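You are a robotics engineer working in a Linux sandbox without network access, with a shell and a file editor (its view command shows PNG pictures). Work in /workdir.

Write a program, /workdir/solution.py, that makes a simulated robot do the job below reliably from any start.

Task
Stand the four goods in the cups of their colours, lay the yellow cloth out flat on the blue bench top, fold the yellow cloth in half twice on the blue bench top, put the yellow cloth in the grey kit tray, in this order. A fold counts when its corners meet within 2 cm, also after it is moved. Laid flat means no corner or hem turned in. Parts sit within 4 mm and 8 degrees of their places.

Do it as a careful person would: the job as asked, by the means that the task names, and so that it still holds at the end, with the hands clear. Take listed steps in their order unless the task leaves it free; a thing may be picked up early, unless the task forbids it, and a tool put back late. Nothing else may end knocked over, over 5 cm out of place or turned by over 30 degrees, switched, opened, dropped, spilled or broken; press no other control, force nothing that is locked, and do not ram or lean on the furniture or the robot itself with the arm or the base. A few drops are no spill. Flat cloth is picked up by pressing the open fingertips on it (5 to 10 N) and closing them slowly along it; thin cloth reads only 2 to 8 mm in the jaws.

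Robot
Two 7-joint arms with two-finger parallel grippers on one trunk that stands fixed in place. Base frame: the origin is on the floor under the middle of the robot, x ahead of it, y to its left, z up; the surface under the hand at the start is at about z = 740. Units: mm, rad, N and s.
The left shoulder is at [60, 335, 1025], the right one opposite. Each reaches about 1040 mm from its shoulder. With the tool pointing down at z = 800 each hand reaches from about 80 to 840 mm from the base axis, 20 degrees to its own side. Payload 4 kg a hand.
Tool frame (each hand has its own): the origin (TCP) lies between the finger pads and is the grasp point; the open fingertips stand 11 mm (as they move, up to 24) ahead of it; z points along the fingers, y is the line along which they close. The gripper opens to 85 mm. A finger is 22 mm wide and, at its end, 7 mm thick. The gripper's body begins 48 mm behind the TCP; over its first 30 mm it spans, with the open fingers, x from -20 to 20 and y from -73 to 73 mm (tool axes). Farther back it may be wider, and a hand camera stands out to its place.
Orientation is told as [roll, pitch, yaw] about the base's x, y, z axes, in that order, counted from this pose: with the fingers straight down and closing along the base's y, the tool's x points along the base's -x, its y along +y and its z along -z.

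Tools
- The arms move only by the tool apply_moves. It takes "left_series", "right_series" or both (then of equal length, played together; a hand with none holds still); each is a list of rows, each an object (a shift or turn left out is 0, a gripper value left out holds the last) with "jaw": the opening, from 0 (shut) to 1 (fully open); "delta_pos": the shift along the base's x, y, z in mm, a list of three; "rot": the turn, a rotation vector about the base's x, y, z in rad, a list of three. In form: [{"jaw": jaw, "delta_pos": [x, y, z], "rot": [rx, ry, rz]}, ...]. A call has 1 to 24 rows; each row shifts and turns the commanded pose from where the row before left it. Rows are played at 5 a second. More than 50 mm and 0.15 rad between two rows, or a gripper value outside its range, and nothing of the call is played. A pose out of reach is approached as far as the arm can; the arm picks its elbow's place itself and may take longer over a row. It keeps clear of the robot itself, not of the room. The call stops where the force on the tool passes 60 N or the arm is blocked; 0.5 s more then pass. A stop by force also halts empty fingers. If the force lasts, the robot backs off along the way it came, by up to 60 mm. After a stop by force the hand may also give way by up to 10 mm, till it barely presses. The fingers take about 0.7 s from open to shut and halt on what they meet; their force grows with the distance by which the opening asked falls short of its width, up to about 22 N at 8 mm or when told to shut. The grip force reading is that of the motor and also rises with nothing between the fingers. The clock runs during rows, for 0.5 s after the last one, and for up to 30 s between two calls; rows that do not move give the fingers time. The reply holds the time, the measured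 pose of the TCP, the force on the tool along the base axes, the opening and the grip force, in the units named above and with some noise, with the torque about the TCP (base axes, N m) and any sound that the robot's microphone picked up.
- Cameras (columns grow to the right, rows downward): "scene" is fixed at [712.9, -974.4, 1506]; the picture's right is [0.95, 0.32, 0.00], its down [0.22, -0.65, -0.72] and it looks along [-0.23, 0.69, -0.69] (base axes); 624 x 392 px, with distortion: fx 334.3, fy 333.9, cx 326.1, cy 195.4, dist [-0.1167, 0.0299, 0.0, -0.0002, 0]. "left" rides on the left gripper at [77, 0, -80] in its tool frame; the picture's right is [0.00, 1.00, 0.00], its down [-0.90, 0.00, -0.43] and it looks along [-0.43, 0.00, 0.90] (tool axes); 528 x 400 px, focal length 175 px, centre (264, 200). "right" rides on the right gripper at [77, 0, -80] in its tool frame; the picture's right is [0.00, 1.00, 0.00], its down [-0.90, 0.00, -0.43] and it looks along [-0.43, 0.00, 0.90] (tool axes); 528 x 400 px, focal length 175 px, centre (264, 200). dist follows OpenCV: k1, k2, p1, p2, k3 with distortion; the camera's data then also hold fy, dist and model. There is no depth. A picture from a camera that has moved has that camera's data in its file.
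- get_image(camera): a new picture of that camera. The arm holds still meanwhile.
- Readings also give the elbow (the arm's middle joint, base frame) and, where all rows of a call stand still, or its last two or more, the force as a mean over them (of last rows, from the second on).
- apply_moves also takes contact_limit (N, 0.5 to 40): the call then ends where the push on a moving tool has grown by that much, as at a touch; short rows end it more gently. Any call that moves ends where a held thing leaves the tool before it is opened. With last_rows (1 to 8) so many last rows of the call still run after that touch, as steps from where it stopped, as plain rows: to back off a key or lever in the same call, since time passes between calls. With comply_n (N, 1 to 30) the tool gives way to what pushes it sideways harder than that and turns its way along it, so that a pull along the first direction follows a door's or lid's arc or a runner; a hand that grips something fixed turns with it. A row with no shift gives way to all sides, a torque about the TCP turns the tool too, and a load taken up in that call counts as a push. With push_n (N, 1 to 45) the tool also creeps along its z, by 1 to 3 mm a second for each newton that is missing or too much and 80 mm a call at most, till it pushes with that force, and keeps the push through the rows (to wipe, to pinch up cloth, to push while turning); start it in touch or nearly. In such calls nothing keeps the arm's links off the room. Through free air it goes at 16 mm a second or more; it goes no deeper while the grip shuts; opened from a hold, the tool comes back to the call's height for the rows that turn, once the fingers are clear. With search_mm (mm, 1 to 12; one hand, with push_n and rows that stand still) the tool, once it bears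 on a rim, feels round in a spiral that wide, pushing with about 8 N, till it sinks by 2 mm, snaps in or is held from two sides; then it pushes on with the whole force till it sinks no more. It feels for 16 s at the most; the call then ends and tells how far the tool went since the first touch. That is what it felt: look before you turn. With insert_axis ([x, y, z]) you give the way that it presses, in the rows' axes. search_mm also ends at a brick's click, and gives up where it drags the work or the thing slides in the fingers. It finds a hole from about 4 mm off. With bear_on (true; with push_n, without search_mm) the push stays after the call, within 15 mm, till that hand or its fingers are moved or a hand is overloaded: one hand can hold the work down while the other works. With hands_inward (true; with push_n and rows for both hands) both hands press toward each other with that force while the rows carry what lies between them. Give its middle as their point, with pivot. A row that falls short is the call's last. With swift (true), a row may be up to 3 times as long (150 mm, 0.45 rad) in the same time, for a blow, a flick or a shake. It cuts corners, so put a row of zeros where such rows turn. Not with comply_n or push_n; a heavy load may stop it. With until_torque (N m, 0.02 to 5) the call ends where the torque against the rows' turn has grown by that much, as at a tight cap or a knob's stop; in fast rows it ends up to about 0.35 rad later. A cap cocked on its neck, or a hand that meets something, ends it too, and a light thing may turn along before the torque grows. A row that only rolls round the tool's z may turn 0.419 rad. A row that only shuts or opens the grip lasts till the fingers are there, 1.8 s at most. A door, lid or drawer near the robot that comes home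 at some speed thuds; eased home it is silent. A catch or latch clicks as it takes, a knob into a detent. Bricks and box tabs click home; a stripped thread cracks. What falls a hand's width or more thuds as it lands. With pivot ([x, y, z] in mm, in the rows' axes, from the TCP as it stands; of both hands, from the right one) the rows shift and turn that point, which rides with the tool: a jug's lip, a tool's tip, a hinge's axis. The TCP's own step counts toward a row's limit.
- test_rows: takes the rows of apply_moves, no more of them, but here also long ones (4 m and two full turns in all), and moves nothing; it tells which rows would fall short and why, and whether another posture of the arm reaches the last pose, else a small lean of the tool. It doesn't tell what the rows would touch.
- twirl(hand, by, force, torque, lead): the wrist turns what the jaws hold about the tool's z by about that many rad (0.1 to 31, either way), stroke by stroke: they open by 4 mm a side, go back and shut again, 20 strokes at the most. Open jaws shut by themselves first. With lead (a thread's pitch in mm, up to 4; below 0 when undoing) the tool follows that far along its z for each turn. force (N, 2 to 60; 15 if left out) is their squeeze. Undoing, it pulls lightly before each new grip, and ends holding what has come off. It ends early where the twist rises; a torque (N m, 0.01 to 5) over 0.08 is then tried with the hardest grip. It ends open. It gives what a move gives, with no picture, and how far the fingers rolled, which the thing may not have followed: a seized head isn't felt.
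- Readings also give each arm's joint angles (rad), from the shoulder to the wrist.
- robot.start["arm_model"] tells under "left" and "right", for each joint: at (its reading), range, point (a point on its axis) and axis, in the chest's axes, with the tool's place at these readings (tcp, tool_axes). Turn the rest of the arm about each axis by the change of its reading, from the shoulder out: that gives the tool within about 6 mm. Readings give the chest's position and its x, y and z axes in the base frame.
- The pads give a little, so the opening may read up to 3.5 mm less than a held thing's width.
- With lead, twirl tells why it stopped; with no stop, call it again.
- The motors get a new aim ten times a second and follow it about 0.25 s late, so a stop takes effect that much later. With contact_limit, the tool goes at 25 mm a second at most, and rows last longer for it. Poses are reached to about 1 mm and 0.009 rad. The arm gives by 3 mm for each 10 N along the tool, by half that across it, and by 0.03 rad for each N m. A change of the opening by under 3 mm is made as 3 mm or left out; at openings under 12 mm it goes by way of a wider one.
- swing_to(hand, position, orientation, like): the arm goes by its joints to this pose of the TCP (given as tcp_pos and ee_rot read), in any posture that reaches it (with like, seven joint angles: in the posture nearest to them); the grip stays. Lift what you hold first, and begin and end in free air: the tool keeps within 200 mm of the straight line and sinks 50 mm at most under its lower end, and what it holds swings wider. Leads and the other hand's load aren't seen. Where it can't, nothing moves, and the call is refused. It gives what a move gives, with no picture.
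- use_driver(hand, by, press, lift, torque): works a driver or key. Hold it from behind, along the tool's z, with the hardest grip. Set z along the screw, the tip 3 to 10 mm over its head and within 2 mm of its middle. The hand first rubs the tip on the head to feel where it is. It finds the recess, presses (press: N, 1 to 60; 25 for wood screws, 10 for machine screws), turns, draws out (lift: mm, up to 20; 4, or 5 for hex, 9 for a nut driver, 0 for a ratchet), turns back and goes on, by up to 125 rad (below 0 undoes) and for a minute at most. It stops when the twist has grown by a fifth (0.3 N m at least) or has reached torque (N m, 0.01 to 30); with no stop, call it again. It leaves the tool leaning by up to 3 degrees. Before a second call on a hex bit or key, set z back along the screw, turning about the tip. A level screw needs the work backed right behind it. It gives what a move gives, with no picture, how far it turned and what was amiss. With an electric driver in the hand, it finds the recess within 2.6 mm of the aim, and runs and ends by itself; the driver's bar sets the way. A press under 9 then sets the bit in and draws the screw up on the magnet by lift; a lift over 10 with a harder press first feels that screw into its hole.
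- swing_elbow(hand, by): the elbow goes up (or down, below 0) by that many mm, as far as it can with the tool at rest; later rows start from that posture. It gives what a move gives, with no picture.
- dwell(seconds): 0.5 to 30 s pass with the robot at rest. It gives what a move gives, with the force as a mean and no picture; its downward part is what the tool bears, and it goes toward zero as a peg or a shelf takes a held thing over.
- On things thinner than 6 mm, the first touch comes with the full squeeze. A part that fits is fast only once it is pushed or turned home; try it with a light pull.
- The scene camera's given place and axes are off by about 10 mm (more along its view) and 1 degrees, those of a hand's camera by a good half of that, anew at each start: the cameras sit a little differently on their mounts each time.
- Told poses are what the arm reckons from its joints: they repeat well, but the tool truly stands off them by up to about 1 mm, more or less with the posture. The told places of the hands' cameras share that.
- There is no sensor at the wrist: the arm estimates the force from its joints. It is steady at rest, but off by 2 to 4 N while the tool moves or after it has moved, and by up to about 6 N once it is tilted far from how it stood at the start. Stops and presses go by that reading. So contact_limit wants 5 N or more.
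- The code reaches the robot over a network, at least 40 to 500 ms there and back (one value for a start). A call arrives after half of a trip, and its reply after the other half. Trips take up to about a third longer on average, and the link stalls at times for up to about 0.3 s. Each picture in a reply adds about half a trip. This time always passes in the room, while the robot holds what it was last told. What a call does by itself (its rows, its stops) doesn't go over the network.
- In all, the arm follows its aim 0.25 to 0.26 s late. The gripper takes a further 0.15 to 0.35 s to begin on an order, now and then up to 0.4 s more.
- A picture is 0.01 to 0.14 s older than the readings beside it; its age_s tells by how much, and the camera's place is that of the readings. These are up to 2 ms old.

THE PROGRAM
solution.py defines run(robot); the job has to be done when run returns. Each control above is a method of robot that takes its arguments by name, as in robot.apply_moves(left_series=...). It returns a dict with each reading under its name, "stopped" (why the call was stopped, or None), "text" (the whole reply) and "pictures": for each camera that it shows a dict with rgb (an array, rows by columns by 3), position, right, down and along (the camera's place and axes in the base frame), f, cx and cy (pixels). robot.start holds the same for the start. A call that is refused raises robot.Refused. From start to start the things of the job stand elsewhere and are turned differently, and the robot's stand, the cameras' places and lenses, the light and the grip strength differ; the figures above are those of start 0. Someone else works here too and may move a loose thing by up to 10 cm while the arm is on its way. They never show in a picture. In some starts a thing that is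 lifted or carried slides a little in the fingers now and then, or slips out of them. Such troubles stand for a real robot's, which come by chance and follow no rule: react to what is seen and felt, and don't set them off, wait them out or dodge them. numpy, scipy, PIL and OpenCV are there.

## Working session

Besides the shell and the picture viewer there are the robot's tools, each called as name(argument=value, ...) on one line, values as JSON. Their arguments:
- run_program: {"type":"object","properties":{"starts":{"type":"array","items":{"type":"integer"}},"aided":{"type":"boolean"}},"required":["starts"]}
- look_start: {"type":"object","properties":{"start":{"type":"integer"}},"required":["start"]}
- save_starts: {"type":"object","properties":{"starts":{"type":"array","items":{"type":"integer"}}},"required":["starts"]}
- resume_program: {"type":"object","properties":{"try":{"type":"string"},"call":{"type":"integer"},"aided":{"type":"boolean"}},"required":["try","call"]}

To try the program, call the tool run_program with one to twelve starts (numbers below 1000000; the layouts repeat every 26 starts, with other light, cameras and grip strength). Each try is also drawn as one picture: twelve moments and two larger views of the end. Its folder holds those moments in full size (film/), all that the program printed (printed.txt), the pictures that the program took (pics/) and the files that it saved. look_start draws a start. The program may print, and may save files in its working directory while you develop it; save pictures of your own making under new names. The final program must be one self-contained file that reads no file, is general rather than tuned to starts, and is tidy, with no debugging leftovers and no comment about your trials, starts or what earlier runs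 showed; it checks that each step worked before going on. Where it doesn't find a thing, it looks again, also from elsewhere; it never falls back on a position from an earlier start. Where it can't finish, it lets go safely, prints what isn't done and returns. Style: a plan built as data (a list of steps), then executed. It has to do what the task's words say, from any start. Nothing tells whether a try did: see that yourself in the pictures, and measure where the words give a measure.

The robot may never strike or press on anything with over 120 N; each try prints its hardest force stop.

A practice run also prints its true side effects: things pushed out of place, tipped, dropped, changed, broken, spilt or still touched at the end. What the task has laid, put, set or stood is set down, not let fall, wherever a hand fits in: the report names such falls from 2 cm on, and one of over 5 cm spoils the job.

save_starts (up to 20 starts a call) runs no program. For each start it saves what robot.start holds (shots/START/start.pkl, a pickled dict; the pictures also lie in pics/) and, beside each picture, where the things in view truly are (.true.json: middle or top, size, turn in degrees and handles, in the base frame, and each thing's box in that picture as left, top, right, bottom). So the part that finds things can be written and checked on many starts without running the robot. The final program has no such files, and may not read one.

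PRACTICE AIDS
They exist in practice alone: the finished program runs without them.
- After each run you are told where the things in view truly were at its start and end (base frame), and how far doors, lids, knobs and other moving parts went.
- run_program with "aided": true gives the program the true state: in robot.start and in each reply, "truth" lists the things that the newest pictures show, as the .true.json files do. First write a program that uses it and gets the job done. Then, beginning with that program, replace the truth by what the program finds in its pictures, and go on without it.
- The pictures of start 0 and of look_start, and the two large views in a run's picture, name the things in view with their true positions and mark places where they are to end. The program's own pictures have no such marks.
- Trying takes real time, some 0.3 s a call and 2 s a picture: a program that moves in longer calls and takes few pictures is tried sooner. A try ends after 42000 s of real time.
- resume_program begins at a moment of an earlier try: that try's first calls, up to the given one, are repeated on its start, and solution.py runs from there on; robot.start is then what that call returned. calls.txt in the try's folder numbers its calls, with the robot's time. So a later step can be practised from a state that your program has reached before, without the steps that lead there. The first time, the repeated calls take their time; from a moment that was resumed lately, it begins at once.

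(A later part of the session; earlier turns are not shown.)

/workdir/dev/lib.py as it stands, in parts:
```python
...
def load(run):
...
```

```bash
cd /workdir; cat dev/cycles.py; python3 - <<'E'
import pickle
c=pickle.load(open('cycles.pkl','rb')) if __import__('os').path.exists('cycles.pkl') else pickle.load(open('dev/cycles.pkl','rb'))
print(len(c)); print(c[0])
E
grep -n "def check_corners" -B2 -A40 src/*.py | cut -d- -f3- | head -80
```

```text
# all fold cycles of unaided runs -> dev/cycles.pkl
import sys; sys.path.insert(0,'/workdir/dev'); from plain import *
from multiprocessing import Pool
pack=lambda v:(v.hand,vars(v.camera),v.p,v.tcp)
def width(view,corner,outward,level):
    shade = cv2.GaussianBlur(brightness(view), (0, 0), 0.9)
    slopes = [(1250 * cv2.Sobel(shade, cv2.CV_32F, *order)).astype(np.int16) for order in ((1, 0), (0, 1))]
    smooth = cv2.erode(view.mask("yellow") & (cv2.Canny(*slopes, 240, 400, L2gradient=True) == 0), disc(4))
    places = view.on_level(np.indices(view.size).T, level); smooth[np.linalg.norm(places - corner, axis=2) > 60] = 0
    inner = (smooth > 0) & (np.abs(cross(outward, places - corner)) < 12) & ((corner - places) @ outward > 35)
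    if not inner.any(): return 0
    labels = cv2.connectedComponents(smooth)[1]; patch = places[labels == np.bincount(labels[inner]).argmax()]; end = patch[np.argmax(patch @ outward)]
    return np.ptp(cross(outward, patch[(end - patch) @ outward < 7]))
def one(d):
    run=os.path.basename(d); V=[v for v in plain(run) if v.i>100]; out=[]
    O=[trace_cloth(v)[0] if v.eye[2]>1020 else None for v in V]; K=[k for k in range(len(V)) if O[k]]
    def close(k): return k<len(V)-2 and all(v.told_axes[2,2]>-0.75 and v.eye[2]<900 and v.hand==V[k].hand for v in V[k:k+3]) and V[k+2].i-V[k].i<=5 and V[k].mask("yellow").sum()>3000
    F=[(a,b) for a,b in zip(K,K[1:]) if O[a].spread>0.9 and 0.44<O[b].spread<0.56 and O[b].raggedness<22]
    for (a,b),end in zip(F,[f[0] for f in F[1:]]+[len(V)]):
        o=O[a]; r=dict(name='%s#%d'%(run[-3:],V[b].i),flat=pack(V[a]),halves=[pack(V[k]) for k in K if b<=k<b+8 and 0.4<O[k].spread<0.6],corners=[])
        q=[k for k in K if b<k<b+9 and O[k].spread<0.33]; r['quarter']=pack(V[q[0]]) if q else None
        for way in ((1,1),(1,-1),(-1,1),(-1,-1)):
            g=None
            for k in range(b-1,max(b-40,0),-1):
                if O[k] or V[k].hand!='left' or not 900<V[k].eye[2]<1020: continue
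                oo=O[max(j for j in K if j<k)]; c=V[k].on_level(np.array([264,200-175*np.tan(0.345)]),742); j=oo.corner_toward(np.array(way,float))
                if norm(c-oo.frame[j])<110: g=(bluntness(V[k],oo,j),pack(V[k]),oo.frame[j],unit(oo.frame[j]-oo.middle)); break
            r['corners'].append(g)
        for k in range(b,end):
            if close(k):
                t='tray' if V[k-1].hand=='right' else 'bench'; z=749 if t=='tray' else 745; oo=trace_cloth(V[k-1],749 if t=='tray' else 742)[0]
                c=oo.tips[np.linalg.norm(oo.tips-V[k+1].eye[:2],axis=1).argmin()]; u=unit(c-oo.middle)
                r[t]=(np.median([tips_apart(v,c,u,z) for v in V[k:k+3]]),np.median([width(v,c,u,z) for v in V[k:k+3]]),[pack(v) for v in V[k:k+3]],c,u,z,pack(V[k-1]))
        out.append(r)
    return out
if __name__=='__main__':
    S=sum(Pool(2).map(one,[d for n in sys.argv[1:] for d in sorted(glob.glob('/workdir/runs/%s_*'%n))],1),[])
    pickle.dump(S,open('/workdir/dev/cycles.pkl','wb')); L=[]
    for s in sorted(S,key=lambda s:s['corners'][0][0] if s['corners'][0] else 99):
        L.append('%-8s %s b %s t %s'%(s['name'],' '.join('%2.0f'%c[0] if c else ' ?' for c in s['corners']),*('%2.0f/%2.0f'%s[t][:2] if t in s else '  -  ' for t in ('bench','tray'))))
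    print('FL(4) FR(1) NL(3) NR(2); gap/width'); n=(len(L)+1)//2
    for a,b in itertools.zip_longest(L[:n],L[n:],fillvalue=''): print(a,'||',b)
69
{'name': '193#372', 'flat': ('left', {'mount': array([0., 0., 0.]), 'fix': array([0., 0., 0., 0., 0., 0., 0.]), 'gain': array([1.113924 , 1.045045 , 0.9726027], dtype=float32)}, {'position': array([ 624.9,  125.2, 1159.3]), 'right': [0.0081, -1.0, -0.0047], 'down': [-0.9037, -0.0093, 0.4281], 'along': [-0.4281, 0.0008, -0.9037], 'f': 175.4, 'cx': 264.0, 'cy': 200.0, 'age_s': 0.045, 'rgb': array([[[142, 156, 167],
        [139, 151, 163],
        [141, 154, 166],
        ...,
        [100, 144, 190],
        [100, 146, 188],
        [ 99, 148, 189]],

       [[144, 157, 168],
        [142, 155, 167],
        [144, 156, 168],
        ...,
        [102, 146, 190],
        [103, 149, 193],
        [105, 151, 193]],

       [[143, 157, 168],
        [142, 156, 168],
        [143, 156, 168],
        ...,
        [101, 144, 188],
        [102, 145, 190],
        [ 99, 144, 187]],

       ...,

       [[ 37,  42,  44],
        [ 41,  45,  48],
        [ 43,  45,  48],
        ...,
        [ 39,  44,  46],
        [ 40,  43,  47],
        [ 43,  45,  50]],

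       [[ 42,  46,  48],
        [ 41,  46,  50],
        [ 41,  45,  49],
        ...,
        [ 38,  44,  47],
        [ 40,  43,  48],
        [ 41,  44,  47]],

       [[ 43,  45,  50],
        [ 43,  46,  51],
        [ 42,  45,  50],
        ...,
        [ 37,  43,  48],
        [ 40,  45,  49],
        [ 37,  42,  46]]], shape=(400, 528, 3), dtype=uint8)}, array([ 624.9,  125.2, 1159.3])), 'halves': [('left', {'mount': array([0., 0., 0.]), 'fix': array([0., 0., 0., 0., 0., 0., 0.]), 'gain': array([1.113924 , 1.045045 , 0.9726027], dtype=float32)}, {'position': array([ 570.5,   10.4, 1158.8]), 'right': [0.0018, -1.0, -0.0049], 'down': [-0.9032, -0.0038, 0.4293], 'along': [-0.4293, 0.0037, -0.9032], 'f': 175.4, 'cx': 264.0, 'cy': 200.0, 'age_s': 0.016, 'rgb': array([[[ 84, 119, 158],
        [ 82, 118, 155],
        [ 81, 119, 157],
        ...,
        [ 81,  68,  89],
        [111,  99, 117],
        [ 89,  75,  94]],

       [[ 82, 118, 156],
        [ 80, 116, 153],
        [ 81, 119, 154],
        ...,
        [ 86,  73,  95],
        [ 85,  72,  93],
        [109,  94, 115]],

       [[ 81, 117, 156],
        [ 78, 114, 151],
        [ 77, 114, 150],
        ...,
        [ 79,  65,  90],
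        [ 84,  72,  94],
        [116, 104, 121]],

       ...,

       [[ 42,  47,  50],
        [ 40,  45,  47],
        [ 40,  44,  46],
        ...,
        [ 41,  46,  50],
        [ 40,  46,  48],
        [ 40,  43,  48]],

       [[ 40,  46,  49],
        [ 39,  44,  47],
        [ 41,  46,  48],
        ...,
        [ 39,  41,  47],
        [ 37,  41,  45],
        [ 38,  44,  47]],

       [[ 39,  45,  46],
        [ 40,  46,  49],
        [ 41,  46,  48],
        ...,
        [ 38,  41,  46],
        [ 38,  41,  47],
        [ 42,  48,  53]]], shape=(400, 528, 3), dtype=uint8)}, array([ 570.5,   10.4, 1158.8])), ('left', {'mount': array([0., 0., 0.]), 'fix': array([0., 0., 0., 0., 0., 0., 0.]), 'gain': array([1.113924 , 1.045045 , 0.9726027], dtype=float32)}, {'position': array([ 638.1,   56.7, 1158.5]), 'right': [0.001, -1.0, 0.0006], 'down': [-0.9014, -0.0006, 0.4329], 'along': [-0.4329, -0.001, -0.9014], 'f': 175.4, 'cx': 264.0, 'cy': 200.0, 'age_s': 0.033, 'rgb': array([[[ 74, 108, 144],
        [ 80, 114, 148],
        [ 80, 112, 146],
        ...,
        [105, 146, 190],
        [103, 147, 189],
        [100, 144, 188]],

       [[ 80, 112, 150],
        [ 80, 113, 148],
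        [ 79, 111, 145],
        ...,
        [104, 148, 191],
        [105, 147, 191],
        [108, 150, 193]],

       [[ 79, 112, 149],
        [ 77, 111, 147],
        [ 76, 109, 144],
        ...,
        [106, 148, 192],
        [105, 147, 191],
        [106, 148, 191]],

       ...,

       [[ 39,  43,  46],
        [ 37,  40,  43],
        [ 36,  40,  43],
        ...,
        [ 36,  41,  46],
        [ 37,  42,  47],
        [ 38,  45,  50]],

       [[ 40,  44,  46],
        [ 40,  42,  46],
        [ 40,  42,  45],
        ...,
        [ 39,  43,  48],
        [ 37,  41,  47],
        [ 39,  44,  50]],

       [[ 39,  45,  45],
        [ 40,  44,  45],
        [ 37,  40,  43],
        ...,
        [ 38,  44,  49],
        [ 36,  41,  46],
        [ 37,  42,  48]]], shape=(400, 528, 3), dtype=uint8)}, array([ 638.1,   56.7, 1158.5])), ('left', {'mount': array([0., 0., 0.]), 'fix': array([0., 0., 0., 0., 0., 0., 0.]), 'gain': array([1.113924 , 1.045045 , 0.9726027], dtype=float32)}, {'position': array([ 607.3,   44.8, 1159.3]), 'right': [-0.0026, -1.0, -0.0036], 'down': [-0.9011, 0.0007, 0.4336], 'along': [-0.4336, 0.0045, -0.9011], 'f': 175.4, 'cx': 264.0, 'cy': 200.0, 'age_s': 0.037, 'rgb': array([[[ 72, 104, 140],
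        [ 77, 107, 144],
        [ 80, 111, 146],
        ...,
        [ 84, 120, 163],
        [ 86, 123, 162],
        [ 80, 116, 159]],

       [[ 81, 111, 147],
        [ 79, 109, 146],
        [ 81, 112, 149],
        ...,
        [ 88, 125, 168],
        [ 91, 129, 170],
        [ 89, 127, 169]],

       [[ 81, 111, 147],
        [ 79, 110, 146],
        [ 82, 113, 150],
        ...,
        [ 84, 122, 163],
        [ 85, 124, 165],
        [ 85, 123, 164]],

       ...,

       [[ 41,  44,  48],
        [ 41,  44,  46],
        [ 40,  43,  46],
        ...,
        [ 37,  40,  43],
        [ 37,  41,  43],
        [ 37,  42,  45]],

       [[ 40,  44,  47],
        [ 38,  42,  45],
        [ 38,  42,  44],
        ...,
        [ 37,  41,  45],
        [ 36,  41,  44],
        [ 38,  44,  46]],

       [[ 40,  44,  45],
        [ 41,  45,  48],
        [ 39,  43,  46],
        ...,
        [ 38,  43,  48],
        [ 38,  44,  48],
        [ 41,  46,  48]]], shape=(400, 528, 3), dtype=uint8)}, array([ 607.3,   44.8, 1159.3])), ('left', {'mount': array([0., 0., 0.]), 'fix': array([0., 0., 0., 0., 0., 0., 0.]), 'gain': array([1.113924 , 1.045045 , 0.9726027], dtype=float32)}, {'position': array([ 616.5,   49.5, 1179.3]), 'right': [-0.0029, -1.0, 0.0013], 'down': [-0.9014, 0.0031, 0.4329], 'along': [-0.4329, 0.0001, -0.9014], 'f': 175.4, 'cx': 264.0, 'cy': 200.0, 'age_s': 0.025, 'rgb': array([[[ 71, 104, 137],
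        [ 75, 106, 137],
        [ 74, 105, 138],
        ...,
        [ 95, 135, 175],
        [ 93, 134, 175],
        [ 95, 134, 176]],

       [[ 71, 101, 135],
        [ 75, 104, 138],
        [ 76, 106, 141],
        ...,
        [ 92, 131, 173],
        [ 92, 132, 173],
        [ 92, 132, 172]],

       [[ 71, 101, 134],
        [ 76, 104, 139],
        [ 75, 107, 142],
        ...,
        [ 93, 131, 174],
        [ 95, 134, 175],
        [ 96, 135, 176]],

       ...,

       [[ 34,  39,  43],
        [ 35,  39,  41],
        [ 32,  35,  39],
        ...,
        [ 35,  39,  43],
        [ 33,  37,  40],
        [ 32,  36,  39]],

       [[ 33,  38,  40],
        [ 37,  43,  43],
        [ 34,  38,  41],
        ...,
        [ 37,  42,  46],
        [ 35,  40,  43],
        [ 34,  39,  41]],

       [[ 32,  37,  41],
        [ 35,  40,  40],
        [ 33,  37,  38],
        ...,
        [ 35,  41,  43],
        [ 35,  39,  42],
        [ 34,  39,  43]]], shape=(400, 528, 3), dtype=uint8)}, array([ 616.5,   49.5, 1179.3])), ('left', {'mount': array([0., 0., 0.]), 'fix': array([0., 0., 0., 0., 0., 0., 0.]), 'gain': array([1.113924 , 1.045045 , 0.9726027], dtype=float32)}, {'position': array([ 596.8,   55.2, 1178.9]), 'right': [-0.0009, -1.0, 0.0002], 'down': [-0.9019, 0.0009, 0.432], 'along': [-0.432, 0.0002, -0.9019], 'f': 175.4, 'cx': 264.0, 'cy': 200.0, 'age_s': 0.04, 'rgb': array([[[ 80, 111, 146],
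        [ 81, 113, 147],
        [ 80, 115, 148],
        ...,
        [ 97, 137, 182],
        [ 96, 139, 184],
        [ 97, 142, 187]],

       [[ 80, 112, 146],
        [ 85, 117, 152],
        [ 84, 116, 152],
        ...,
        [ 99, 141, 186],
        [ 99, 143, 187],
        [103, 146, 192]],

       [[ 76, 108, 141],
        [ 81, 113, 147],
        [ 80, 113, 148],
        ...,
        [ 97, 141, 186],
        [100, 144, 189],
        [ 99, 143, 188]],

       ...,

       [[ 36,  43,  43],
        [ 40,  44,  47],
        [ 41,  46,  48],
        ...,
        [ 40,  46,  49],
        [ 42,  46,  51],
        [ 41,  45,  49]],

       [[ 38,  45,  46],
        [ 38,  42,  46],
        [ 39,  43,  47],
        ...,
        [ 38,  43,  46],
        [ 44,  47,  51],
        [ 42,  46,  50]],

       [[ 41,  46,  48],
        [ 42,  46,  49],
        [ 43,  44,  49],
        ...,
        [ 36,  42,  45],
        [ 39,  43,  47],
        [ 36,  40,  44]]], shape=(400, 528, 3), dtype=uint8)}, array([ 596.8,   55.2, 1178.9]))], 'corners': [(1.474904845483566, ('left', {'mount': array([0., 0., 0.]), 'fix': array([0., 0., 0., 0., 0., 0., 0.]), 'gain': array([1.113924 , 1.045045 , 0.9726027], dtype=float32)}, {'position': array([782.1, 261.8, 979.7]), 'right': [0.0, -1.0, 0.0019], 'down': [-0.9038, 0.0007, 0.4278], 'along': [-0.4278, -0.0017, -0.9038], 'f': 175.4, 'cx': 264.0, 'cy': 200.0, 'age_s': 0.032, 'rgb': array([[[ 71, 103, 136],
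        [ 73, 105, 139],
        [ 73, 104, 138],
        ...,
        [ 93, 136, 176],
        [ 94, 136, 178],
        [ 94, 135, 178]],

       [[ 69, 100, 133],
        [ 70, 102, 136],
        [ 71, 104, 137],
        ...,
        [ 94, 136, 177],
        [ 95, 136, 178],
        [ 97, 139, 182]],

       [[ 70, 101, 136],
        [ 72, 103, 137],
        [ 72, 103, 137],
        ...,
        [ 95, 135, 177],
        [ 95, 136, 178],
        [ 95, 137, 179]],

       ...,

       [[ 30,  33,  36],
        [ 29,  30,  35],
        [ 28,  30,  33],
        ...,
        [ 29,  34,  36],
        [ 30,  35,  38],
        [ 32,  36,  40]],

       [[ 30,  33,  36],
        [ 28,  31,  35],
        [ 30,  33,  35],
        ...,
        [ 28,  33,  36],
        [ 31,  34,  38],
        [ 33,  34,  39]],

       [[ 30,  35,  37],
        [ 31,  34,  38],
        [ 32,  35,  39],
        ...,
        [ 28,  33,  35],
        [ 26,  30,  35],
        [ 32,  34,  37]]], shape=(400, 528, 3), dtype=uint8)}, array([782.1, 261.8, 979.7])), array([762.74456787, 263.09313965]), array([0.7423233 , 0.67004188])), (0.41035022929547527, ('left', {'mount': array([0., 0., 0.]), 'fix': array([0., 0., 0., 0., 0., 0., 0.]), 'gain': array([1.113924 , 1.045045 , 0.9726027], dtype=float32)}, {'position': array([745.1, -38.3, 980.2]), 'right': [-0.002, -0.9988, 0.0501], 'down': [-0.9342, 0.0198, 0.3563], 'along': [-0.3569, -0.0461, -0.933], 'f': 175.4, 'cx': 264.0, 'cy': 200.0, 'age_s': 0.021, 'rgb': array([[[ 79, 118, 156],
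        [ 75, 113, 152],
        [ 79, 115, 152],
        ...,
        [ 93, 133, 178],
        [ 93, 134, 177],
        [ 99, 138, 182]],

       [[ 76, 111, 151],
        [ 77, 114, 154],
        [ 79, 115, 153],
        ...,
        [ 95, 137, 179],
        [ 95, 136, 177],
        [ 99, 139, 181]],

       [[ 80, 113, 152],
        [ 78, 114, 152],
        [ 78, 114, 152],
        ...,
        [ 94, 137, 177],
        [ 92, 135, 177],
        [ 95, 135, 178]],

       ...,

       [[ 28,  34,  37],
        [ 32,  36,  38],
        [ 33,  37,  38],
        ...,
        [ 31,  36,  40],
        [ 27,  33,  36],
        [ 30,  34,  34]],

       [[ 30,  35,  38],
        [ 30,  36,  38],
        [ 32,  37,  39],
        ...,
        [ 32,  37,  42],
        [ 30,  35,  39],
        [ 33,  36,  37]],

       [[ 29,  34,  38],
        [ 27,  34,  36],
        [ 33,  39,  40],
        ...,
        [ 33,  38,  43],
        [ 28,  32,  36],
        [ 32,  35,  39]]], shape=(400, 528, 3), dtype=uint8)}, array([745.1, -38.3, 980.2])), array([745.79077148, -56.62429428]), array([ 0.67416555, -0.73858027])), (3.8915288513438515, ('left', {'mount': array([0., 0., 0.]), 'fix': array([0., 0., 0., 0., 0., 0., 0.]), 'gain': array([1.113924 , 1.045045 , 0.9726027], dtype=float32)}, {'position': array([463. , 303.6, 979.4]), 'right': [-0.0016, -1.0, 0.0002], 'down': [-0.9003, 0.0015, 0.4353], 'along': [-0.4353, 0.0006, -0.9002], 'f': 175.4, 'cx': 264.0, 'cy': 200.0, 'age_s': 0.022, 'rgb': array([[[122, 131, 136],
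        [ 99, 108, 114],
        [ 98, 106, 114],
        ...,
        [204, 190,  90],
        [205, 192,  93],
        [204, 191,  93]],

       [[100, 109, 116],
        [ 98, 107, 114],
        [ 99, 108, 115],
        ...,
        [201, 187,  87],
        [203, 189,  90],
        [206, 193,  93]],

       [[102, 112, 120],
        [100, 109, 117],
        [ 98, 107, 115],
        ...,
        [206, 191,  91],
        [206, 191,  92],
        [205, 191,  91]],

       ...,

       [[ 36,  41,  41],
        [ 35,  38,  41],
        [ 36,  39,  43],
        ...,
        [ 34,  40,  41],
        [ 35,  42,  42],
        [ 35,  41,  42]],

       [[ 35,  39,  39],
        [ 35,  39,  42],
        [ 36,  42,  45],
        ...,
        [ 34,  39,  40],
        [ 33,  38,  39],
        [ 35,  40,  43]],

       [[ 37,  39,  42],
        [ 39,  42,  46],
        [ 36,  40,  43],
        ...,
        [ 39,  42,  42],
        [ 35,  39,  40],
        [ 38,  41,  44]]], shape=(400, 528, 3), dtype=uint8)}, array([463. , 303.6, 979.4])), array([422.81781006, 307.48471069]), array([-0.65475297,  0.75584294])), (3.2795362224105316, ('left', {'mount': array([0., 0., 0.]), 'fix': array([0., 0., 0., 0., 0., 0., 0.]), 'gain': array([1.113924 , 1.045045 , 0.9726027], dtype=float32)}, {'position': array([450.9, -39.8, 978.7]), 'right': [0.0013, -1.0, -0.0072], 'down': [-0.901, -0.0043, 0.4339], 'along': [-0.4339, 0.0059, -0.9009], 'f': 175.4, 'cx': 264.0, 'cy': 200.0, 'age_s': 0.044, 'rgb': array([[[180, 168,  88],
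        [179, 168,  88],
        [182, 172,  92],
        ...,
        [ 76,  90, 104],
        [ 77,  91, 106],
        [ 73,  87, 102]],

       [[184, 171,  91],
        [178, 167,  87],
        [186, 175,  96],
        ...,
        [ 73,  86, 103],
        [ 73,  88, 103],
        [ 73,  88, 104]],

       [[185, 175,  93],
        [182, 170,  91],
        [184, 173,  95],
        ...,
        [ 73,  88, 102],
        [ 72,  88, 102],
        [ 75,  91, 106]],

       ...,

       [[ 34,  37,  40],
        [ 34,  39,  42],
        [ 36,  40,  44],
        ...,
        [ 31,  37,  39],
        [ 33,  37,  41],
        [ 35,  37,  41]],

       [[ 35,  39,  41],
        [ 34,  40,  42],
        [ 36,  40,  43],
        ...,
        [ 32,  36,  40],
        [ 32,  35,  39],
        [ 32,  35,  38]],

       [[ 36,  39,  43],
        [ 35,  38,  41],
        [ 33,  37,  39],
        ...,
        [ 32,  36,  40],
        [ 31,  34,  39],
        [ 31,  35,  38]]], shape=(400, 528, 3), dtype=uint8)}, array([450.9, -39.8, 978.7])), array([424.1751709 , -45.28520966]), array([-0.7362873 , -0.67666906]))], 'quarter': ('left', {'mount': array([0., 0., 0.]), 'fix': array([0., 0., 0., 0., 0., 0., 0.]), 'gain': array([1.113924 , 1.045045 , 0.9726027], dtype=float32)}, {'position': array([ 667.5,   22.4, 1160. ]), 'right': [0.0038, -1.0, 0.0005], 'down': [-0.9007, -0.0032, 0.4344], 'along': [-0.4344, -0.002, -0.9007], 'f': 175.4, 'cx': 264.0, 'cy': 200.0, 'age_s': 0.016, 'rgb': array([[[ 77, 109, 147],
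        [ 77, 108, 146],
        [ 76, 108, 145],
        ...,
        [ 96, 139, 180],
        [ 97, 140, 183],
        [ 95, 139, 184]],

       [[ 76, 109, 147],
        [ 77, 111, 147],
        [ 76, 110, 145],
        ...,
        [ 96, 138, 182],
        [ 98, 140, 184],
        [ 96, 139, 186]],

       [[ 78, 110, 148],
        [ 78, 113, 148],
        [ 75, 109, 144],
        ...,
        [ 95, 138, 183],
        [ 95, 138, 183],
        [ 95, 139, 186]],

       ...,

       [[ 36,  40,  44],
        [ 36,  40,  44],
        [ 36,  40,  44],
        ...,
        [ 36,  40,  44],
        [ 37,  41,  45],
        [ 36,  40,  43]],

       [[ 36,  38,  42],
        [ 37,  40,  43],
        [ 37,  41,  45],
        ...,
        [ 34,  38,  42],
        [ 35,  40,  42],
        [ 37,  41,  43]],

       [[ 33,  35,  37],
        [ 35,  40,  40],
        [ 39,  44,  44],
        ...,
        [ 33,  39,  41],
        [ 32,  39,  41],
        [ 33,  39,  42]]], shape=(400, 528, 3), dtype=uint8)}, array([ 667.5,   22.4, 1160. ])), 'bench': (np.float64(15.459572087217476), np.float64(13.670160694373124), [('left', {'mount': array([0., 0., 0.]), 'fix': array([0., 0., 0., 0., 0., 0., 0.]), 'gain': array([1.113924 , 1.045045 , 0.9726027], dtype=float32)}, {'position': array([376.4,   2.5, 807.2]), 'right': [-0.3866, 0.9222, 0.0019], 'down': [0.464, 0.1927, 0.8646], 'along': [0.797, 0.3351, -0.5024], 'f': 175.4, 'cx': 264.0, 'cy': 200.0, 'age_s': 0.021, 'rgb': array([[[ 81, 116, 158],
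        [ 88, 123, 165],
        [ 89, 126, 168],
        ...,
        [ 99, 107, 113],
        [ 99, 107, 114],
        [ 98, 104, 112]],

       [[ 87, 125, 165],
        [ 88, 125, 166],
        [ 91, 128, 169],
        ...,
        [ 97, 105, 113],
        [ 99, 106, 115],
        [100, 107, 115]],

       [[ 88, 126, 166],
        [ 88, 125, 166],
        [ 88, 126, 165],
        ...,
        [ 97, 106, 113],
        [ 98, 107, 113],
        [101, 109, 115]],

       ...,

       [[166, 179, 190],
        [169, 183, 194],
        [167, 182, 192],
        ...,
        [ 19,  18,  20],
        [ 18,  21,  23],
        [ 20,  20,  23]],

       [[168, 179, 190],
        [168, 180, 191],
        [165, 179, 189],
        ...,
        [ 16,  18,  20],
        [ 16,  20,  22],
        [ 18,  21,  22]],

       [[169, 181, 190],
        [167, 179, 190],
        [164, 176, 187],
        ...,
        [ 17,  19,  20],
        [ 16,  18,  21],
        [ 19,  24,  24]]], shape=(400, 528, 3), dtype=uint8)}, array([376.4,   2.5, 807.2])), ('left', {'mount': array([0., 0., 0.]), 'fix': array([0., 0., 0., 0., 0., 0., 0.]), 'gain': array([1.113924 , 1.045045 , 0.9726027], dtype=float32)}, {'position': array([383.4, -15.2, 807.3]), 'right': [-0.3863, 0.9223, 0.0075], 'down': [0.4702, 0.19, 0.8619], 'along': [0.7934, 0.3365, -0.5071], 'f': 175.4, 'cx': 264.0, 'cy': 200.0, 'age_s': 0.045, 'rgb': array([[[ 82, 117, 153],
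        [ 87, 124, 162],
        [ 87, 126, 163],
        ...,
        [ 98, 105, 111],
        [ 96, 104, 109],
        [ 96, 102, 108]],

       [[ 91, 127, 165],
        [ 90, 126, 164],
        [ 89, 125, 164],
        ...,
        [ 94, 102, 108],
        [ 95, 104, 110],
        [ 95, 102, 109]],

       [[ 87, 123, 162],
        [ 88, 123, 162],
        [ 89, 126, 164],
        ...,
        [ 95, 104, 109],
        [ 97, 106, 111],
        [ 98, 106, 112]],

       ...,

       [[163, 174, 185],
        [159, 171, 182],
        [161, 174, 185],
        ...,
        [ 12,  16,  17],
        [ 13,  17,  18],
        [ 12,  16,  19]],

       [[160, 173, 184],
        [158, 170, 181],
        [160, 173, 185],
        ...,
        [ 17,  19,  21],
        [ 16,  19,  19],
        [ 13,  16,  19]],

       [[158, 171, 181],
        [153, 167, 177],
        [155, 170, 182],
        ...,
        [ 17,  20,  20],
        [ 15,  18,  19],
        [ 12,  15,  17]]], shape=(400, 528, 3), dtype=uint8)}, array([383.4, -15.2, 807.3])), ('left', {'mount': array([0., 0., 0.]), 'fix': array([0., 0., 0., 0., 0., 0., 0.]), 'gain': array([1.113924 , 1.045045 , 0.9726027], dtype=float32)}, {'position': array([389.8, -30.6, 808. ]), 'right': [-0.3864, 0.9224, 0.0009], 'down': [0.4636, 0.1934, 0.8647], 'along': [0.7973, 0.3345, -0.5023], 'f': 175.4, 'cx': 264.0, 'cy': 200.0, 'age_s': 0.035, 'rgb': array([[[ 84, 121, 158],
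        [ 89, 127, 165],
        [ 89, 125, 165],
        ...,
        [ 98, 107, 113],
        [ 97, 103, 110],
        [100, 106, 112]],

       [[ 92, 128, 167],
        [ 87, 125, 163],
        [ 88, 126, 164],
        ...,
        [ 99, 107, 112],
        [ 97, 104, 111],
        [ 98, 105, 111]],

       [[ 91, 127, 167],
        [ 89, 126, 165],
        [ 91, 129, 168],
        ...,
        [ 97, 105, 109],
        [ 97, 104, 109],
        [ 95, 103, 109]],

       ...,

       [[159, 175, 185],
        [160, 175, 183],
        [161, 174, 183],
        ...,
        [ 14,  18,  20],
        [ 15,  16,  19],
        [ 13,  15,  18]],

       [[163, 177, 186],
        [159, 172, 182],
        [161, 175, 186],
        ...,
        [ 14,  18,  20],
        [ 14,  17,  18],
        [ 16,  18,  21]],

       [[166, 180, 188],
        [163, 176, 185],
        [162, 175, 186],
        ...,
        [  9,  12,  15],
        [ 10,  13,  17],
        [ 14,  17,  20]]], shape=(400, 528, 3), dtype=uint8)}, array([389.8, -30.6, 808. ]))], array([414.37558758,  -4.31535923]), array([-0.92147292, -0.3884426 ]), 745, ('left', {'mount': array([0., 0., 0.]), 'fix': array([0., 0., 0., 0., 0., 0., 0.]), 'gain': array([1.113924 , 1.045045 , 0.9726027], dtype=float32)}, {'position': array([ 561.1,   44.5, 1158.2]), 'right': [0.0008, -1.0, -0.0006], 'down': [-0.902, -0.001, 0.4317], 'along': [-0.4317, 0.0002, -0.902], 'f': 175.4, 'cx': 264.0, 'cy': 200.0, 'age_s': 0.025, 'rgb': array([[[ 77, 108, 147],
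        [ 81, 113, 150],
        [ 80, 112, 148],
        ...,
        [145,  85, 107],
        [ 39,   5,  38],
        [ 40,  18,  58]],

       [[ 76, 107, 145],
        [ 81, 113, 150],
        [ 79, 111, 147],
        ...,
        [ 29,   0,  19],
        [ 31,   5,  42],
        [ 36,  16,  56]],

       [[ 78, 112, 148],
        [ 80, 112, 148],
        [ 79, 111, 148],
        ...,
        [ 30,   4,  40],
        [ 33,  13,  52],
        [ 33,  16,  57]],

       ...,

       [[ 41,  45,  50],
        [ 41,  45,  48],
        [ 40,  44,  48],
        ...,
        [ 38,  41,  44],
        [ 36,  40,  44],
        [ 38,  40,  46]],

       [[ 38,  43,  48],
        [ 39,  43,  45],
        [ 41,  44,  48],
        ...,
        [ 36,  42,  43],
        [ 36,  41,  44],
        [ 36,  39,  45]],

       [[ 41,  47,  51],
        [ 39,  44,  48],
        [ 41,  44,  49],
        ...,
        [ 37,  40,  43],
        [ 39,  43,  47],
        [ 37,  42,  45]]], shape=(400, 528, 3), dtype=uint8)}, array([ 561.1,   44.5, 1158.2])))}


src/76_fold.py:105:def check_corners(job, outline, way, floor):
    """Check the size of the twice folded cloth. Then look closely at its open corner, which lies in this direction,
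    and measure how far apart the tips of its layers are."""
    corner = job.loose_corner = outline.tips[outline.corner_toward(way)]
    check_folds(outline, CLOTH / 2)
    outward, gaps = unit(corner - outline.middle), []
    hand, poses = close_poses(job, corner, outward, floor)
    job.shift({**with_parked({hand: poses[1]}), hand: above(poses[0])})
    for pose in poses:
        job.go({hand: pose, "step": 25}, {})
        gaps.append(tips_apart(job.look(hand), corner, outward, floor + 5))
        debug_near(job, hand, corner, floor, gaps[-1])
    job.go(job.rise(hand))
    note(f"The corners appear {np.median(gaps):.0f} mm apart.")
    if np.median(gaps) > MEETING:
        raise Spoilt("the corners do not meet")


def plan_first_fold(job):
    """The lift by both ends of the cloth's middle line, or None if the arms cannot make it."""
    sides = np.roll(job.cloth.frame, -1, 0) - job.cloth.frame
    grips = side_grips(job.cloth, int(abs(sides[0, 1]) > abs(sides[1, 1])), 0.5, 12.0, 2 * PLEAT)
    hold, lay, comfort = best_hold(job, grips, lambda _: plan_drags(job, CLOTH, CLOTH / 2 - PLEAT + 15, [15]))
    return Lift("fold", hold, lay) if comfort >= 0 else None


def fold_once(job):
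    """Lift the cloth so that it hangs in two equal halves, lay it down like that, and check its new size."""
    lift = is_square(job.cloth) and plan_first_fold(job)
    if not lift:
        raise Spoilt("the cloth does not lie ready")
    _, hold, lay = lift
    debug_hold(hold, lay)
    if not pinch(job, hold, 9.0 + 4 * job.missed_folds):
        job.missed_folds += 1
        raise Spoilt("the fingers missed the cloth")
    hold = Hold({hand: grip._replace(xy=job.arms.tip(hand)[:2]) for hand, grip in hold.grips.items()})
    hang_and_lay(job, hold, lay)
    open_hands(job, dict.fromkeys(HANDS, 28 * lay.direction), 50.0)
    job.go({hand: Pose(job.arms.pos(hand) + at(SIDE[hand] * 50 * along(lay.heading), 50.0)) for hand in HANDS})
    job.cloth_place, job.crease = lay.end - 55 * lay.direction, lay.direction
```

```bash
cd /workdir; for r in 110 111; do for d in runs/${r}_start*; do echo "== $d"; grep -E "^(Done: (lay|check|stand the|see|put)|Could not|Not done)" $d/printed.txt | sed -e 's/Could not see that the corners meet/BENCH/; s/Could not put the cloth in the tray/TRAY/; s/Done: lay the cloth out flat/flat/; s/Done: stand the four goods in their cups/goods/; s/Done: see that the corners meet/benchok/; s/Done: put the cloth in the tray/trayok/; s/Done: check the tray and stand clear/END/; s/the corners of the cloth//' | cut -c1-60 | tr '\n' '|'; echo; done; done
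```

```text
== runs/110_start205
goods (at 143 s).|flat (at 317 s).|benchok (at 495 s).|trayok (at 609 s).|END (at 623 s).|
== runs/110_start206
goods (at 177 s).|flat (at 963 s).|BENCH: the folded cloth is rumpled.|flat (at 1527 s).|BENCH: the corners do not meet.|flat (at 2072 s).|benchok (at 2253 s).|TRAY: the folds are uneven.|flat (at 2958 s).|benchok (at 3137 s).|TRAY: the folds are uneven.|flat (at 3764 s).|benchok (at 3952 s).|TRAY: the folds are uneven.|flat (at 4273 s).|benchok (at 4466 s).|trayok (at 4587 s).|END (at 4602 s).|
== runs/110_start207
goods (at 126 s).|flat (at 268 s).|benchok (at 441 s).|trayok (at 556 s).|END (at 569 s).|
== runs/110_start208
goods (at 210 s).|flat (at 378 s).|BENCH: the corners do not meet.|flat (at 754 s).|benchok (at 949 s).|trayok (at 1073 s).|END (at 1089 s).|
== runs/110_start209
goods (at 220 s).|flat (at 412 s).|benchok (at 579 s).|TRAY: the folds are uneven.|flat (at 867 s).|BENCH: the folded cloth is rumpled.|flat (at 1187 s).|benchok (at 1362 s).|trayok (at 1479 s).|END (at 1496 s).|
== runs/110_start210
goods (at 241 s).|flat (at 537 s).|benchok (at 695 s).|TRAY: the corners do not meet.|flat (at 1026 s).|Could not fold the cloth in half again: stopped in row 3 (le|BENCH: the folded cloth is rumpled.|flat (at 1405 s).|BENCH: the corners do not meet.|flat (at 1758 s).|benchok (at 1914 s).|trayok (at 2024 s).|END (at 2039 s).|
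== runs/110_start211
goods (at 266 s).|flat (at 680 s).|benchok (at 853 s).|trayok (at 967 s).|END (at 989 s).|
== runs/110_start212
goods (at 192 s).|flat (at 507 s).|BENCH: the corners do not meet.|flat (at 878 s).|BENCH: the folded cloth is rumpled.|flat (at 1522 s).|benchok (at 1672 s).|TRAY: the corners do not meet.|flat (at 2630 s).|benchok (at 2780 s).|trayok (at 2884 s).|END (at 2899 s).|
== runs/110_start213
goods (at 166 s).|flat (at 598 s).|benchok (at 761 s).|trayok (at 866 s).|END (at 880 s).|
== runs/110_start218
goods (at 170 s).|flat (at 813 s).|BENCH: the folded cloth is rumpled.|flat (at 1342 s).|BENCH: the corners do not meet.|flat (at 1816 s).|BENCH: the corners do not meet.|flat (at 2373 s).|BENCH: the folded cloth is rumpled.|flat (at 2701 s).|BENCH: the corners do not meet.|flat (at 3046 s).|benchok (at 3228 s).|TRAY: the corners do not meet.|flat (at 3729 s).|BENCH: the corners do not meet.|Not done: see that the corners meet; put the cloth in the tr|
== runs/111_start214
goods (at 160 s).|flat (at 340 s).|benchok (at 514 s).|trayok (at 627 s).|END (at 640 s).|
== runs/111_start215
goods (at 154 s).|flat (at 1736 s).|benchok (at 1886 s).|trayok (at 1985 s).|END (at 2001 s).|
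== runs/111_start216
goods (at 209 s).|flat (at 1888 s).|benchok (at 2060 s).|trayok (at 2180 s).|END (at 2200 s).|
== runs/111_start217
goods (at 395 s).|flat (at 507 s).|benchok (at 675 s).|trayok (at 781 s).|END (at 794 s).|
== runs/111_start219
goods (at 193 s).|flat (at 730 s).|benchok (at 882 s).|TRAY: the folds are uneven.|flat (at 1438 s).|BENCH: the corners do not meet.|flat (at 3520 s).|BENCH: the corners do not meet.|Not done: see that the corners meet; put the cloth in the tr|
== runs/111_start220
goods (at 196 s).|flat (at 349 s).|benchok (at 506 s).|trayok (at 620 s).|END (at 635 s).|
== runs/111_start221
goods (at 224 s).|flat (at 401 s).|benchok (at 572 s).|TRAY: the corners do not meet.|flat (at 1194 s).|benchok (at 1370 s).|TRAY: the folds are uneven.|flat (at 2453 s).|Could not fold the cloth in half again: stopped in row 11 (l|Could not fold the cloth in half again: the folds are uneven|flat (at 2981 s).|BENCH: the corners do not meet.|Not done: see that the corners meet; put the cloth in the tr|
== runs/111_start222
goods (at 284 s).|flat (at 464 s).|benchok (at 635 s).|TRAY: the corners do not meet.|flat (at 1024 s).|benchok (at 1194 s).|trayok (at 1313 s).|END (at 1335 s).|
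== runs/111_start223
goods (at 239 s).|flat (at 434 s).|benchok (at 597 s).|trayok (at 704 s).|END (at 719 s).|
== runs/111_start224
goods (at 196 s).|flat (at 369 s).|benchok (at 544 s).|TRAY: the folds are uneven.|flat (at 1058 s).|benchok (at 1240 s).|TRAY: the corners do not meet.|flat (at 1782 s).|BENCH: the folded cloth is rumpled.|flat (at 2238 s).|benchok (at 2420 s).|trayok (at 2535 s).|END (at 2549 s).|
```

```bash
cd /workdir; grep -n "MEETING" src/*.py | head -3; ls runs/111_start217 | head; ls -t dev | head -12; sed -n 1,104p src/76_fold.py
```

```text
src/76_fold.py:3:MEETING = 17.5  # the corners may appear this far apart, which keeps a margin under the 20 mm allowed
src/76_fold.py:119:    if np.median(gaps) > MEETING:
calls.txt
film
film.png
pics
printed.txt
solution.py
cycles.pkl
cycles.py
t_e.py
t_r2.py
stows.pkl
t_q.py
stows.py
t_l.py
mock2.py
t_p.py
t_o.py
t_n.py
# ---------------------------------------------------------------- folding the cloth and stowing it

MEETING = 17.5  # the corners may appear this far apart, which keeps a margin under the 20 mm allowed
PLEAT = 19.0    # height of the pleat by which the cloth is lifted for the first fold
# All layers of the folded cloth are taken by their faces, at a corner that sticks out over the bench's near edge.
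OVERHANG = {CLOTH: 19.0, CLOTH / 2: 23.0}    # by the length of the cloth; much farther and the corner droops
FEED = 19.0     # it is slid on by this much once a finger lies under it
SKEW = -0.38    # the cloth is turned by this much, so that its other near corner stays on the bench
SLOPE = 0.9        # the right hand lies this far over, with its fingers pointing left
SLOPING_PLACE = np.array([470.0, -330.0])    # here it can lie over and stand up without its wrist passing straight
# The way of the hands in the second fold: share of the distance, height, share of the half turn, slack between them.
ARCH = [(0.03, 22, 0.03, 3), (0.15, 65, 0.2, 8), (0.33, 102, 0.38, 12), (0.5, 115, 0.52, 12),
        (0.68, 102, 0.66, 12), (0.84, 68, 0.82, 8), (0.95, 32, 0.97, 1), (1.0, 14, 1.0, -3)]
# Their way up from the bench and down into the tray: likewise, but with the distance ahead of where they start or end.
# The halves of the hanging cloth gape; drawing it in over the tray's rim closes them.
ASCENT = [(9, 22, 0.03, 3), (47, 70, 0.2, 8), (95, 120, 0.42, 10), (130, 200, 0.58, 8)]
DESCENT = [(-110, 200, 0.58, 8), (-235, 196, 0.58, 8), (-235, 165, 0.58, 8), (-190, 148, 0.6, 8), (-140, 120, 0.62, 8),
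           (-90, 90, 0.7, 8), (-45, 56, 0.82, 6), (-12, 32, 0.94, 1), (0, 14, 0.96, -3)]
# The tries at pinching the crease: how far from its end, how deep, and with how many newtons.
SCOOPS = [(19.0, 27.0, 12.0), (21.0, 32.0, 15.0), (23.0, 38.0, 18.0)]


class Sheet(namedtuple("Sheet", "near_open far_open far_crease near_crease")):
    """The corners of folded cloth that lies with its last crease on the left."""

    @classmethod
    def seen(cls, job):
        side, axis = job.crease, -across(job.crease)
        tips = [job.cloth.tips[job.cloth.corner_toward(a * axis + b * side)] for a, b in ((1, -1), (1, 1), (-1, 1))]
        return cls(job.cloth.points[np.argmin(job.cloth.points @ (axis + side))], *tips)

    @classmethod
    def planned(cls, job, y, length):
        corner, axis = np.array([job.bench.near - OVERHANG[length], y]), along(SKEW)
        shares = ((0, 0), (1, 0), (1, 1), (0, 1))
        return cls(*(corner + a * length * axis + b * CLOTH / 2 * across(axis) for a, b in shares))

    @property
    def axis(self):
        return unit(self.far_open + self.far_crease - self.near_open - self.near_crease)

    def fed(self, distance):
        return Sheet(*(np.array(self) - distance * self.axis))

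    @property
    def middle(self):
        return np.mean(self, 0)

    def bite(self, bench):
        """Where the tip of the finger under the overhanging corner belongs."""
        x, inset = bench.near - 15, 20 if norm(self.far_open - self.near_open) > 0.75 * CLOTH else 24
        return np.array([x, self.near_open[1] + (x - self.near_open[0]) * np.tan(heading(self.axis)) + inset])

    def crease_grip(self, inset, depth, outline=None):
        """The grip in which one finger stands on the cloth while the other sweeps the crease up against it,
        and its pose. That finger holds the better the less the hand leans."""
        side, point, opening = across(self.axis), self.near_crease + inset * self.axis, depth + 13
        if outline:
            offsets = outline.points - point
            point = point + side * (offsets[np.abs(offsets @ self.axis) < 11] @ side).max(initial=-20.0)
        grip = Grip(point + (opening / 2 - depth) * side, heading(self.axis) + np.pi, opening, -opening / 2 * side)
        return grip, reaching("left", at(grip.xy, BENCH_Z + 6), grip.yaw, opening, level=True, closest=256.0)


def aslant(tip, jaw, yaw=np.pi, way=np.pi / 2, slope=SLOPE):
    """The pose with the fingers sloping down toward a heading, and the tip of the lower finger's pad at tip."""
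    rot = tool(yaw, 0.0, slope * along(way))
    return Pose(tip + jaw / 2 * rot[:, 1] * np.sign(rot[2, 1]) - fingertip(jaw) * rot[:, 2], rot, jaw)


def check_folds(outline, length, leeway=0.0):
    """Layers that do not lie on each other make the outline too large or ragged, and crumpled ones too small."""
    sides = np.linalg.norm(np.roll(outline.tips, -1, 0) - outline.tips, axis=1)
    excess = np.sort(sides) - np.repeat([CLOTH / 2, length], 2)
    debug("size?", outline.spread, excess, outline.corner_gaps, outline.raggedness)
    if max(excess.max() - 16, -25 - excess.min(), outline.corner_gaps.max() - 17) > leeway + 8 * (length < CLOTH):
        raise Spoilt("the folds are uneven")


def close_poses(job, corner, outward, floor):
    """A hand, and three poses side by side from which its camera looks down on a corner from as low as it can."""
    def lowest(rot, aside):
        eye = at(corner + 36 * outward + aside * across(outward), floor)
        pose = above(Pose(eye - rot @ CAMERA_PLACE, rot, 70.0), floor + 26)
        while hand_gap(pose, points) < 12:
            pose = pose._replace(pos=pose.pos + 4 * UP)
        return pose

    def cost(option):
        hand, poses, skew = option
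        way = poses + [above(poses[0]), above(poses[-1])]
        room = min(min(ease(hand, pose.pos, pose.rot), 200 * (posture(hand, pose.pos, pose.rot).bend - 0.65),
                       job.wall_gap(pose) - 15) for pose in way)
        room = min(room, arm_gap(with_parked({hand: poses[1]})) - 30)
        height = np.mean([pose.pos[2] + (pose.rot @ CAMERA_PLACE)[2] for pose in poses])
        return height + skew + 5 * (hand == "left") - 10 * min(room, 0)

    points, options = job.obstacles(), []
    for twist, pitch in itertools.product((0.0, 0.5, -0.5), (-0.6, -0.4)):
        poses = [lowest(tool(heading(-outward) + twist, pitch), aside) for aside in (-36, -18, 0, 18, 36)]
        options += [(hand, poses[k:k + 3], 10 * abs(twist) + 5 * abs(k - 1)) for hand in HANDS for k in range(3)]
    return min(options, key=cost)[:2]
```

```bash
cd /workdir; sed -n 146,289p src/76_fold.py; grep -n "def plan_drags" -A22 src/72_cloth_hands.py | cut -d- -f2-
```

```text
    look_at_cloth(job, "folded")
    check_folds(job.cloth, CLOTH)


def slide_path(job, grips, goal, angle):
    """The poses of hands that press on the cloth while its middle goes to the goal and it turns by the angle."""
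    def pose(hand, grip, share):
        xy = middle + share * (goal - middle) + turned(grip.xy - middle, share * angle)
        return reaching(hand, at(xy, BENCH_Z + 7), grip.yaw + share * angle, grip.opening, level=True)

    middle = job.cloth.middle
    return [{hand: pose(hand, grip, share) for hand, grip in grips.items()}
            for share in np.linspace(0, 1, 2 + int(abs(angle) / 0.27))]


def plan_slide(job, goals, angle):
    """The goal, preferably the first, and the path that suit the arms best. Long cloth buckles if one hand turns it
    or pushes much of it ahead, so it is turned by two hands and slid by its leading part."""
    def comfort(option):
        goal, path = option
        corners = goal + turned(job.cloth.frame - middle, angle)
        limits = [60.0 + 10 * ("left" in path[0]), 3 * clearance(job, [*path[0].values(), *path[-1].values()]),
                  3 * cloth_room(job, corners + [60, 0]).min() + 80]
        limits += [roll_room(hand, [poses[hand] for poses in path]) for hand in path[0]]
        limits += [2 * arm_gap(poses) for poses in path if len(poses) == 2]
        steepest = max(slant(pose) for poses in path for pose in poses.values())
        return min(limits) - 200 * steepest - 0.05 * norm(goal - goals[0])

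    middle, axis, long = job.cloth.middle, across(job.crease), job.cloth.spread > 0.37
    if long and angle:
        spots = [dict(zip(HANDS, (middle + reach * axis, middle - reach * axis))) for reach in (102, -102)]
    else:
        spots = [{hand: middle + long * 40 * (unit(goals[0] - middle) @ axis) ** 3 * axis} for hand in HANDS]
    holds = [{hand: Grip(xy, heading(job.crease) + flip, 76.0) for (hand, xy), flip in zip(spot.items(), flips)}
             for spot in spots for flips in itertools.product((0, np.pi), repeat=len(spot))]
    return max(((goal, slide_path(job, grips, goal, angle)) for goal in goals for grips in holds), key=comfort)


def press_along(job, path, push=6.0):
    """Press the open fingertips on the cloth just below them, and slide it along the path."""
    push = push_reading(job, path[0], push)
    job.go({**dict.fromkeys(path[0], Pose()), "rows": 8}, push_n=push)
    sunk = {hand: (job.arms.tip(hand)[2] - BENCH_Z - 7) * UP for hand in path[0]}
    job.go(*({**{hand: Pose(pose.pos + sunk[hand], pose.rot) for hand, pose in poses.items()}, "step": 15, "rows": 3}
             for poses in path[1:]), {}, push_n=push)
    job.draw_back({hand: Pose(job.arms.pos(hand) + 60 * UP) for hand in path[0]})


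def slide_cloth(job, goals, angle):
    """Slide the folded cloth, as it is, to one of the goals, turning it by the angle."""
    job.cloth_place, path = plan_slide(job, goals, angle)
    approach(job, path[0], path[-1])
    press_along(job, path)
    look_at_cloth(job, "turned")
    job.crease = job.cloth.side_point(job.cloth.side_toward(-turned(job.crease, 0.9 * angle)))[1]


def best_place(job, length):
    """Where along the bench's edge the arms can best take the cloth by its near corners."""
    sheets = [Sheet.planned(job, y, length) for y in np.arange(0.0, 270, 10)]
    return max(sheets, key=lambda sheet: edge_comfort(job, sheet))


def turn_cloth(job, goal):
    """Slide the cloth round, behind the goal, until it lies the same way."""
    for _ in range(4):
        angle = wrap(SKEW - heading(Sheet.seen(job).axis))
        if abs(angle) < 0.12:
            return
        places = [goal.middle + [x, y] for x in (25, 75, 125) for y in (0, -40)]
        slide_cloth(job, places, np.clip(angle - 0.02, -1.9, 1.9))
    raise Trouble("the cloth could not be turned round")


def present_corner(job, length):
    """Slide the cloth until its open corner overhangs the bench's edge.
    Returns its corners and how far it remains to be fed."""
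    goal = best_place(job, length)
    for _ in range(5):
        check_folds(job.cloth, length, 10.0)
        turn_cloth(job, goal)
        sheet = Sheet.seen(job)
        shift = goal.near_open - sheet.near_open
        debug("present", shift, edge_comfort(job, goal))
        if -6 < shift[0] < 11 and abs(shift[1]) < 15:
            return sheet, FEED - shift[0]
        slide_cloth(job, [job.cloth.middle + shift + 3 * unit(shift)], 0.0)
    raise Trouble("the cloth could not be slid to the bench's edge")


def glance(job, sheet):
    """Trace the cloth again while the right hand stays at its corner."""
    job.go({"left": overhead(sheet.middle, 440)}, {})
    job.cloth = trace_cloth(job.look("left"))[0] or job.cloth


def feed_corner(job, sheet, distance):
    """Slide the cloth farther out over the edge with the left hand, measuring the way by its far corners.
    If its open side lags, further strokes make up for that. Returns where its corners are then."""
    lags = np.full(2, distance)
    for push in (6.0, 9.0, 9.0):
        spot, yaw = sheet.near_open + 100 * sheet.axis + 100 * across(sheet.axis), heading(sheet.axis) + np.pi
        stroke = np.interp(100, (0, CLOTH / 2), lags) + 3, (lags[1] - lags[0]) / (CLOTH / 2)
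        path = [{"left": reaching("left", at(spot - way * sheet.axis, BENCH_Z + 7), yaw + angle, 76.0, level=True)}
                for way, angle in ((0, 0), stroke)]
        job.go(hovering(path[0]))
        lower_hands(job, path[0])
        press_along(job, path, push)
        glance(job, sheet)
        seen = Sheet.seen(job)
        ways = np.array([sheet.far_open - seen.far_open, sheet.far_crease - seen.far_crease]) @ sheet.axis
        debug("fed", lags, ways)
        sheet, lags = seen._replace(near_open=sheet.fed(ways[0]).near_open), np.clip(lags - ways, 0, distance)
        if lags[0] < 6:
            break
    return sheet


def take_corner(job, sheet, feed, thickness):
    """Pass the right hand's lower finger under the overhanging corner from the side, feed the cloth out over it and
    shut the fingers, whose opening tells whether they hold all layers. Returns where the cloth's corners were last."""
    def pose(x, y, z, jaw=66.0):
        return aslant(at(bite + [x, y], BENCH_Z + z), jaw)

    bite = sheet.bite(job.bench)
    park(job)
    high = above(pose(-7, -58, 30))
    job.go(*job.travel("right", high._replace(pos=at(SLOPING_PLACE, high.pos[2]))),
           {"right": Pose(np.maximum(high.pos, [420, -np.inf, 0]))}, {"right": high})
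    way = [(-7, -58, 30, 48), (-7, -58, -26, 15), (-7, -3, -26, 12), (-5, -1, -17, 10), (0, 0, -15, 10)]
    job.go(*({"right": pose(x, y, z), "step": step} for x, y, z, step in way))
    debug_look(job, "", "under")
    sheet = feed_corner(job, sheet, feed)
    debug_look(job, "right", "fed")
    job.go(*({"right": pose(0, 0, 3, jaw), "step": 10} for jaw in np.linspace(66.0, 0.0, 6)), {"rows": 4})
    debug_look(job, "right", "taken")
    if not thickness < job.arms.opening("right") < 18:
        slip_out(job, ["right"])
        raise Trouble("the fingers missed the corner")
    return sheet


def take_crease(job, sheet):
    """Pinch the near end of the cloth's crease with the left hand. Returns where both hands' fingertips are then."""
132:def plan_drags(job, width, length, margins):
    """Lays that lower the cloth in front of the bench and draw it up over the edge, which keeps it taut all the way,
    until it lies a margin inside."""
    near, lays = job.bench.near, []
    drop = near - min(50.0, (near - STAND_FRONT) / 2)
    swept = np.array([(x, y) for x in np.linspace(near + 20, near + length + 30, 10) for y in (-width / 2, width / 2)])
    lanes = [y for y in np.arange(0.0, 400, 10) if cloth_room(job, swept + [0, y]).min() > -10]
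    for y, margin in itertools.product(lanes[:7:6], margins):
        end = near + length + margin
        way = [(drop, length + 15, 40), (drop, length - 50, 25), (near - 5, 30, 30), (end - 15, 16, 20), (end, 11, 20)]
        lays.append(Lay([Stop(np.array([x, y]), height, np.pi / 2, step) for x, height, step in way], along(0.0), True))
    return lays


class Hold:
    """Grips for one hand or both, and the poses in which the hands carry the cloth by them."""

    def __init__(self, grips):
        self.grips, self.slack = grips, 0.0
        tips = {hand: grip.xy + grip.draw for hand, grip in grips.items()}
        line = tips["left"] - tips["right"] if len(grips) == 2 else np.zeros(2)
        self.middle, self.span = np.mean(list(tips.values()), 0), norm(line)
        self.heading = np.pi / 2 + wrap(heading(line) - np.pi / 2)
```

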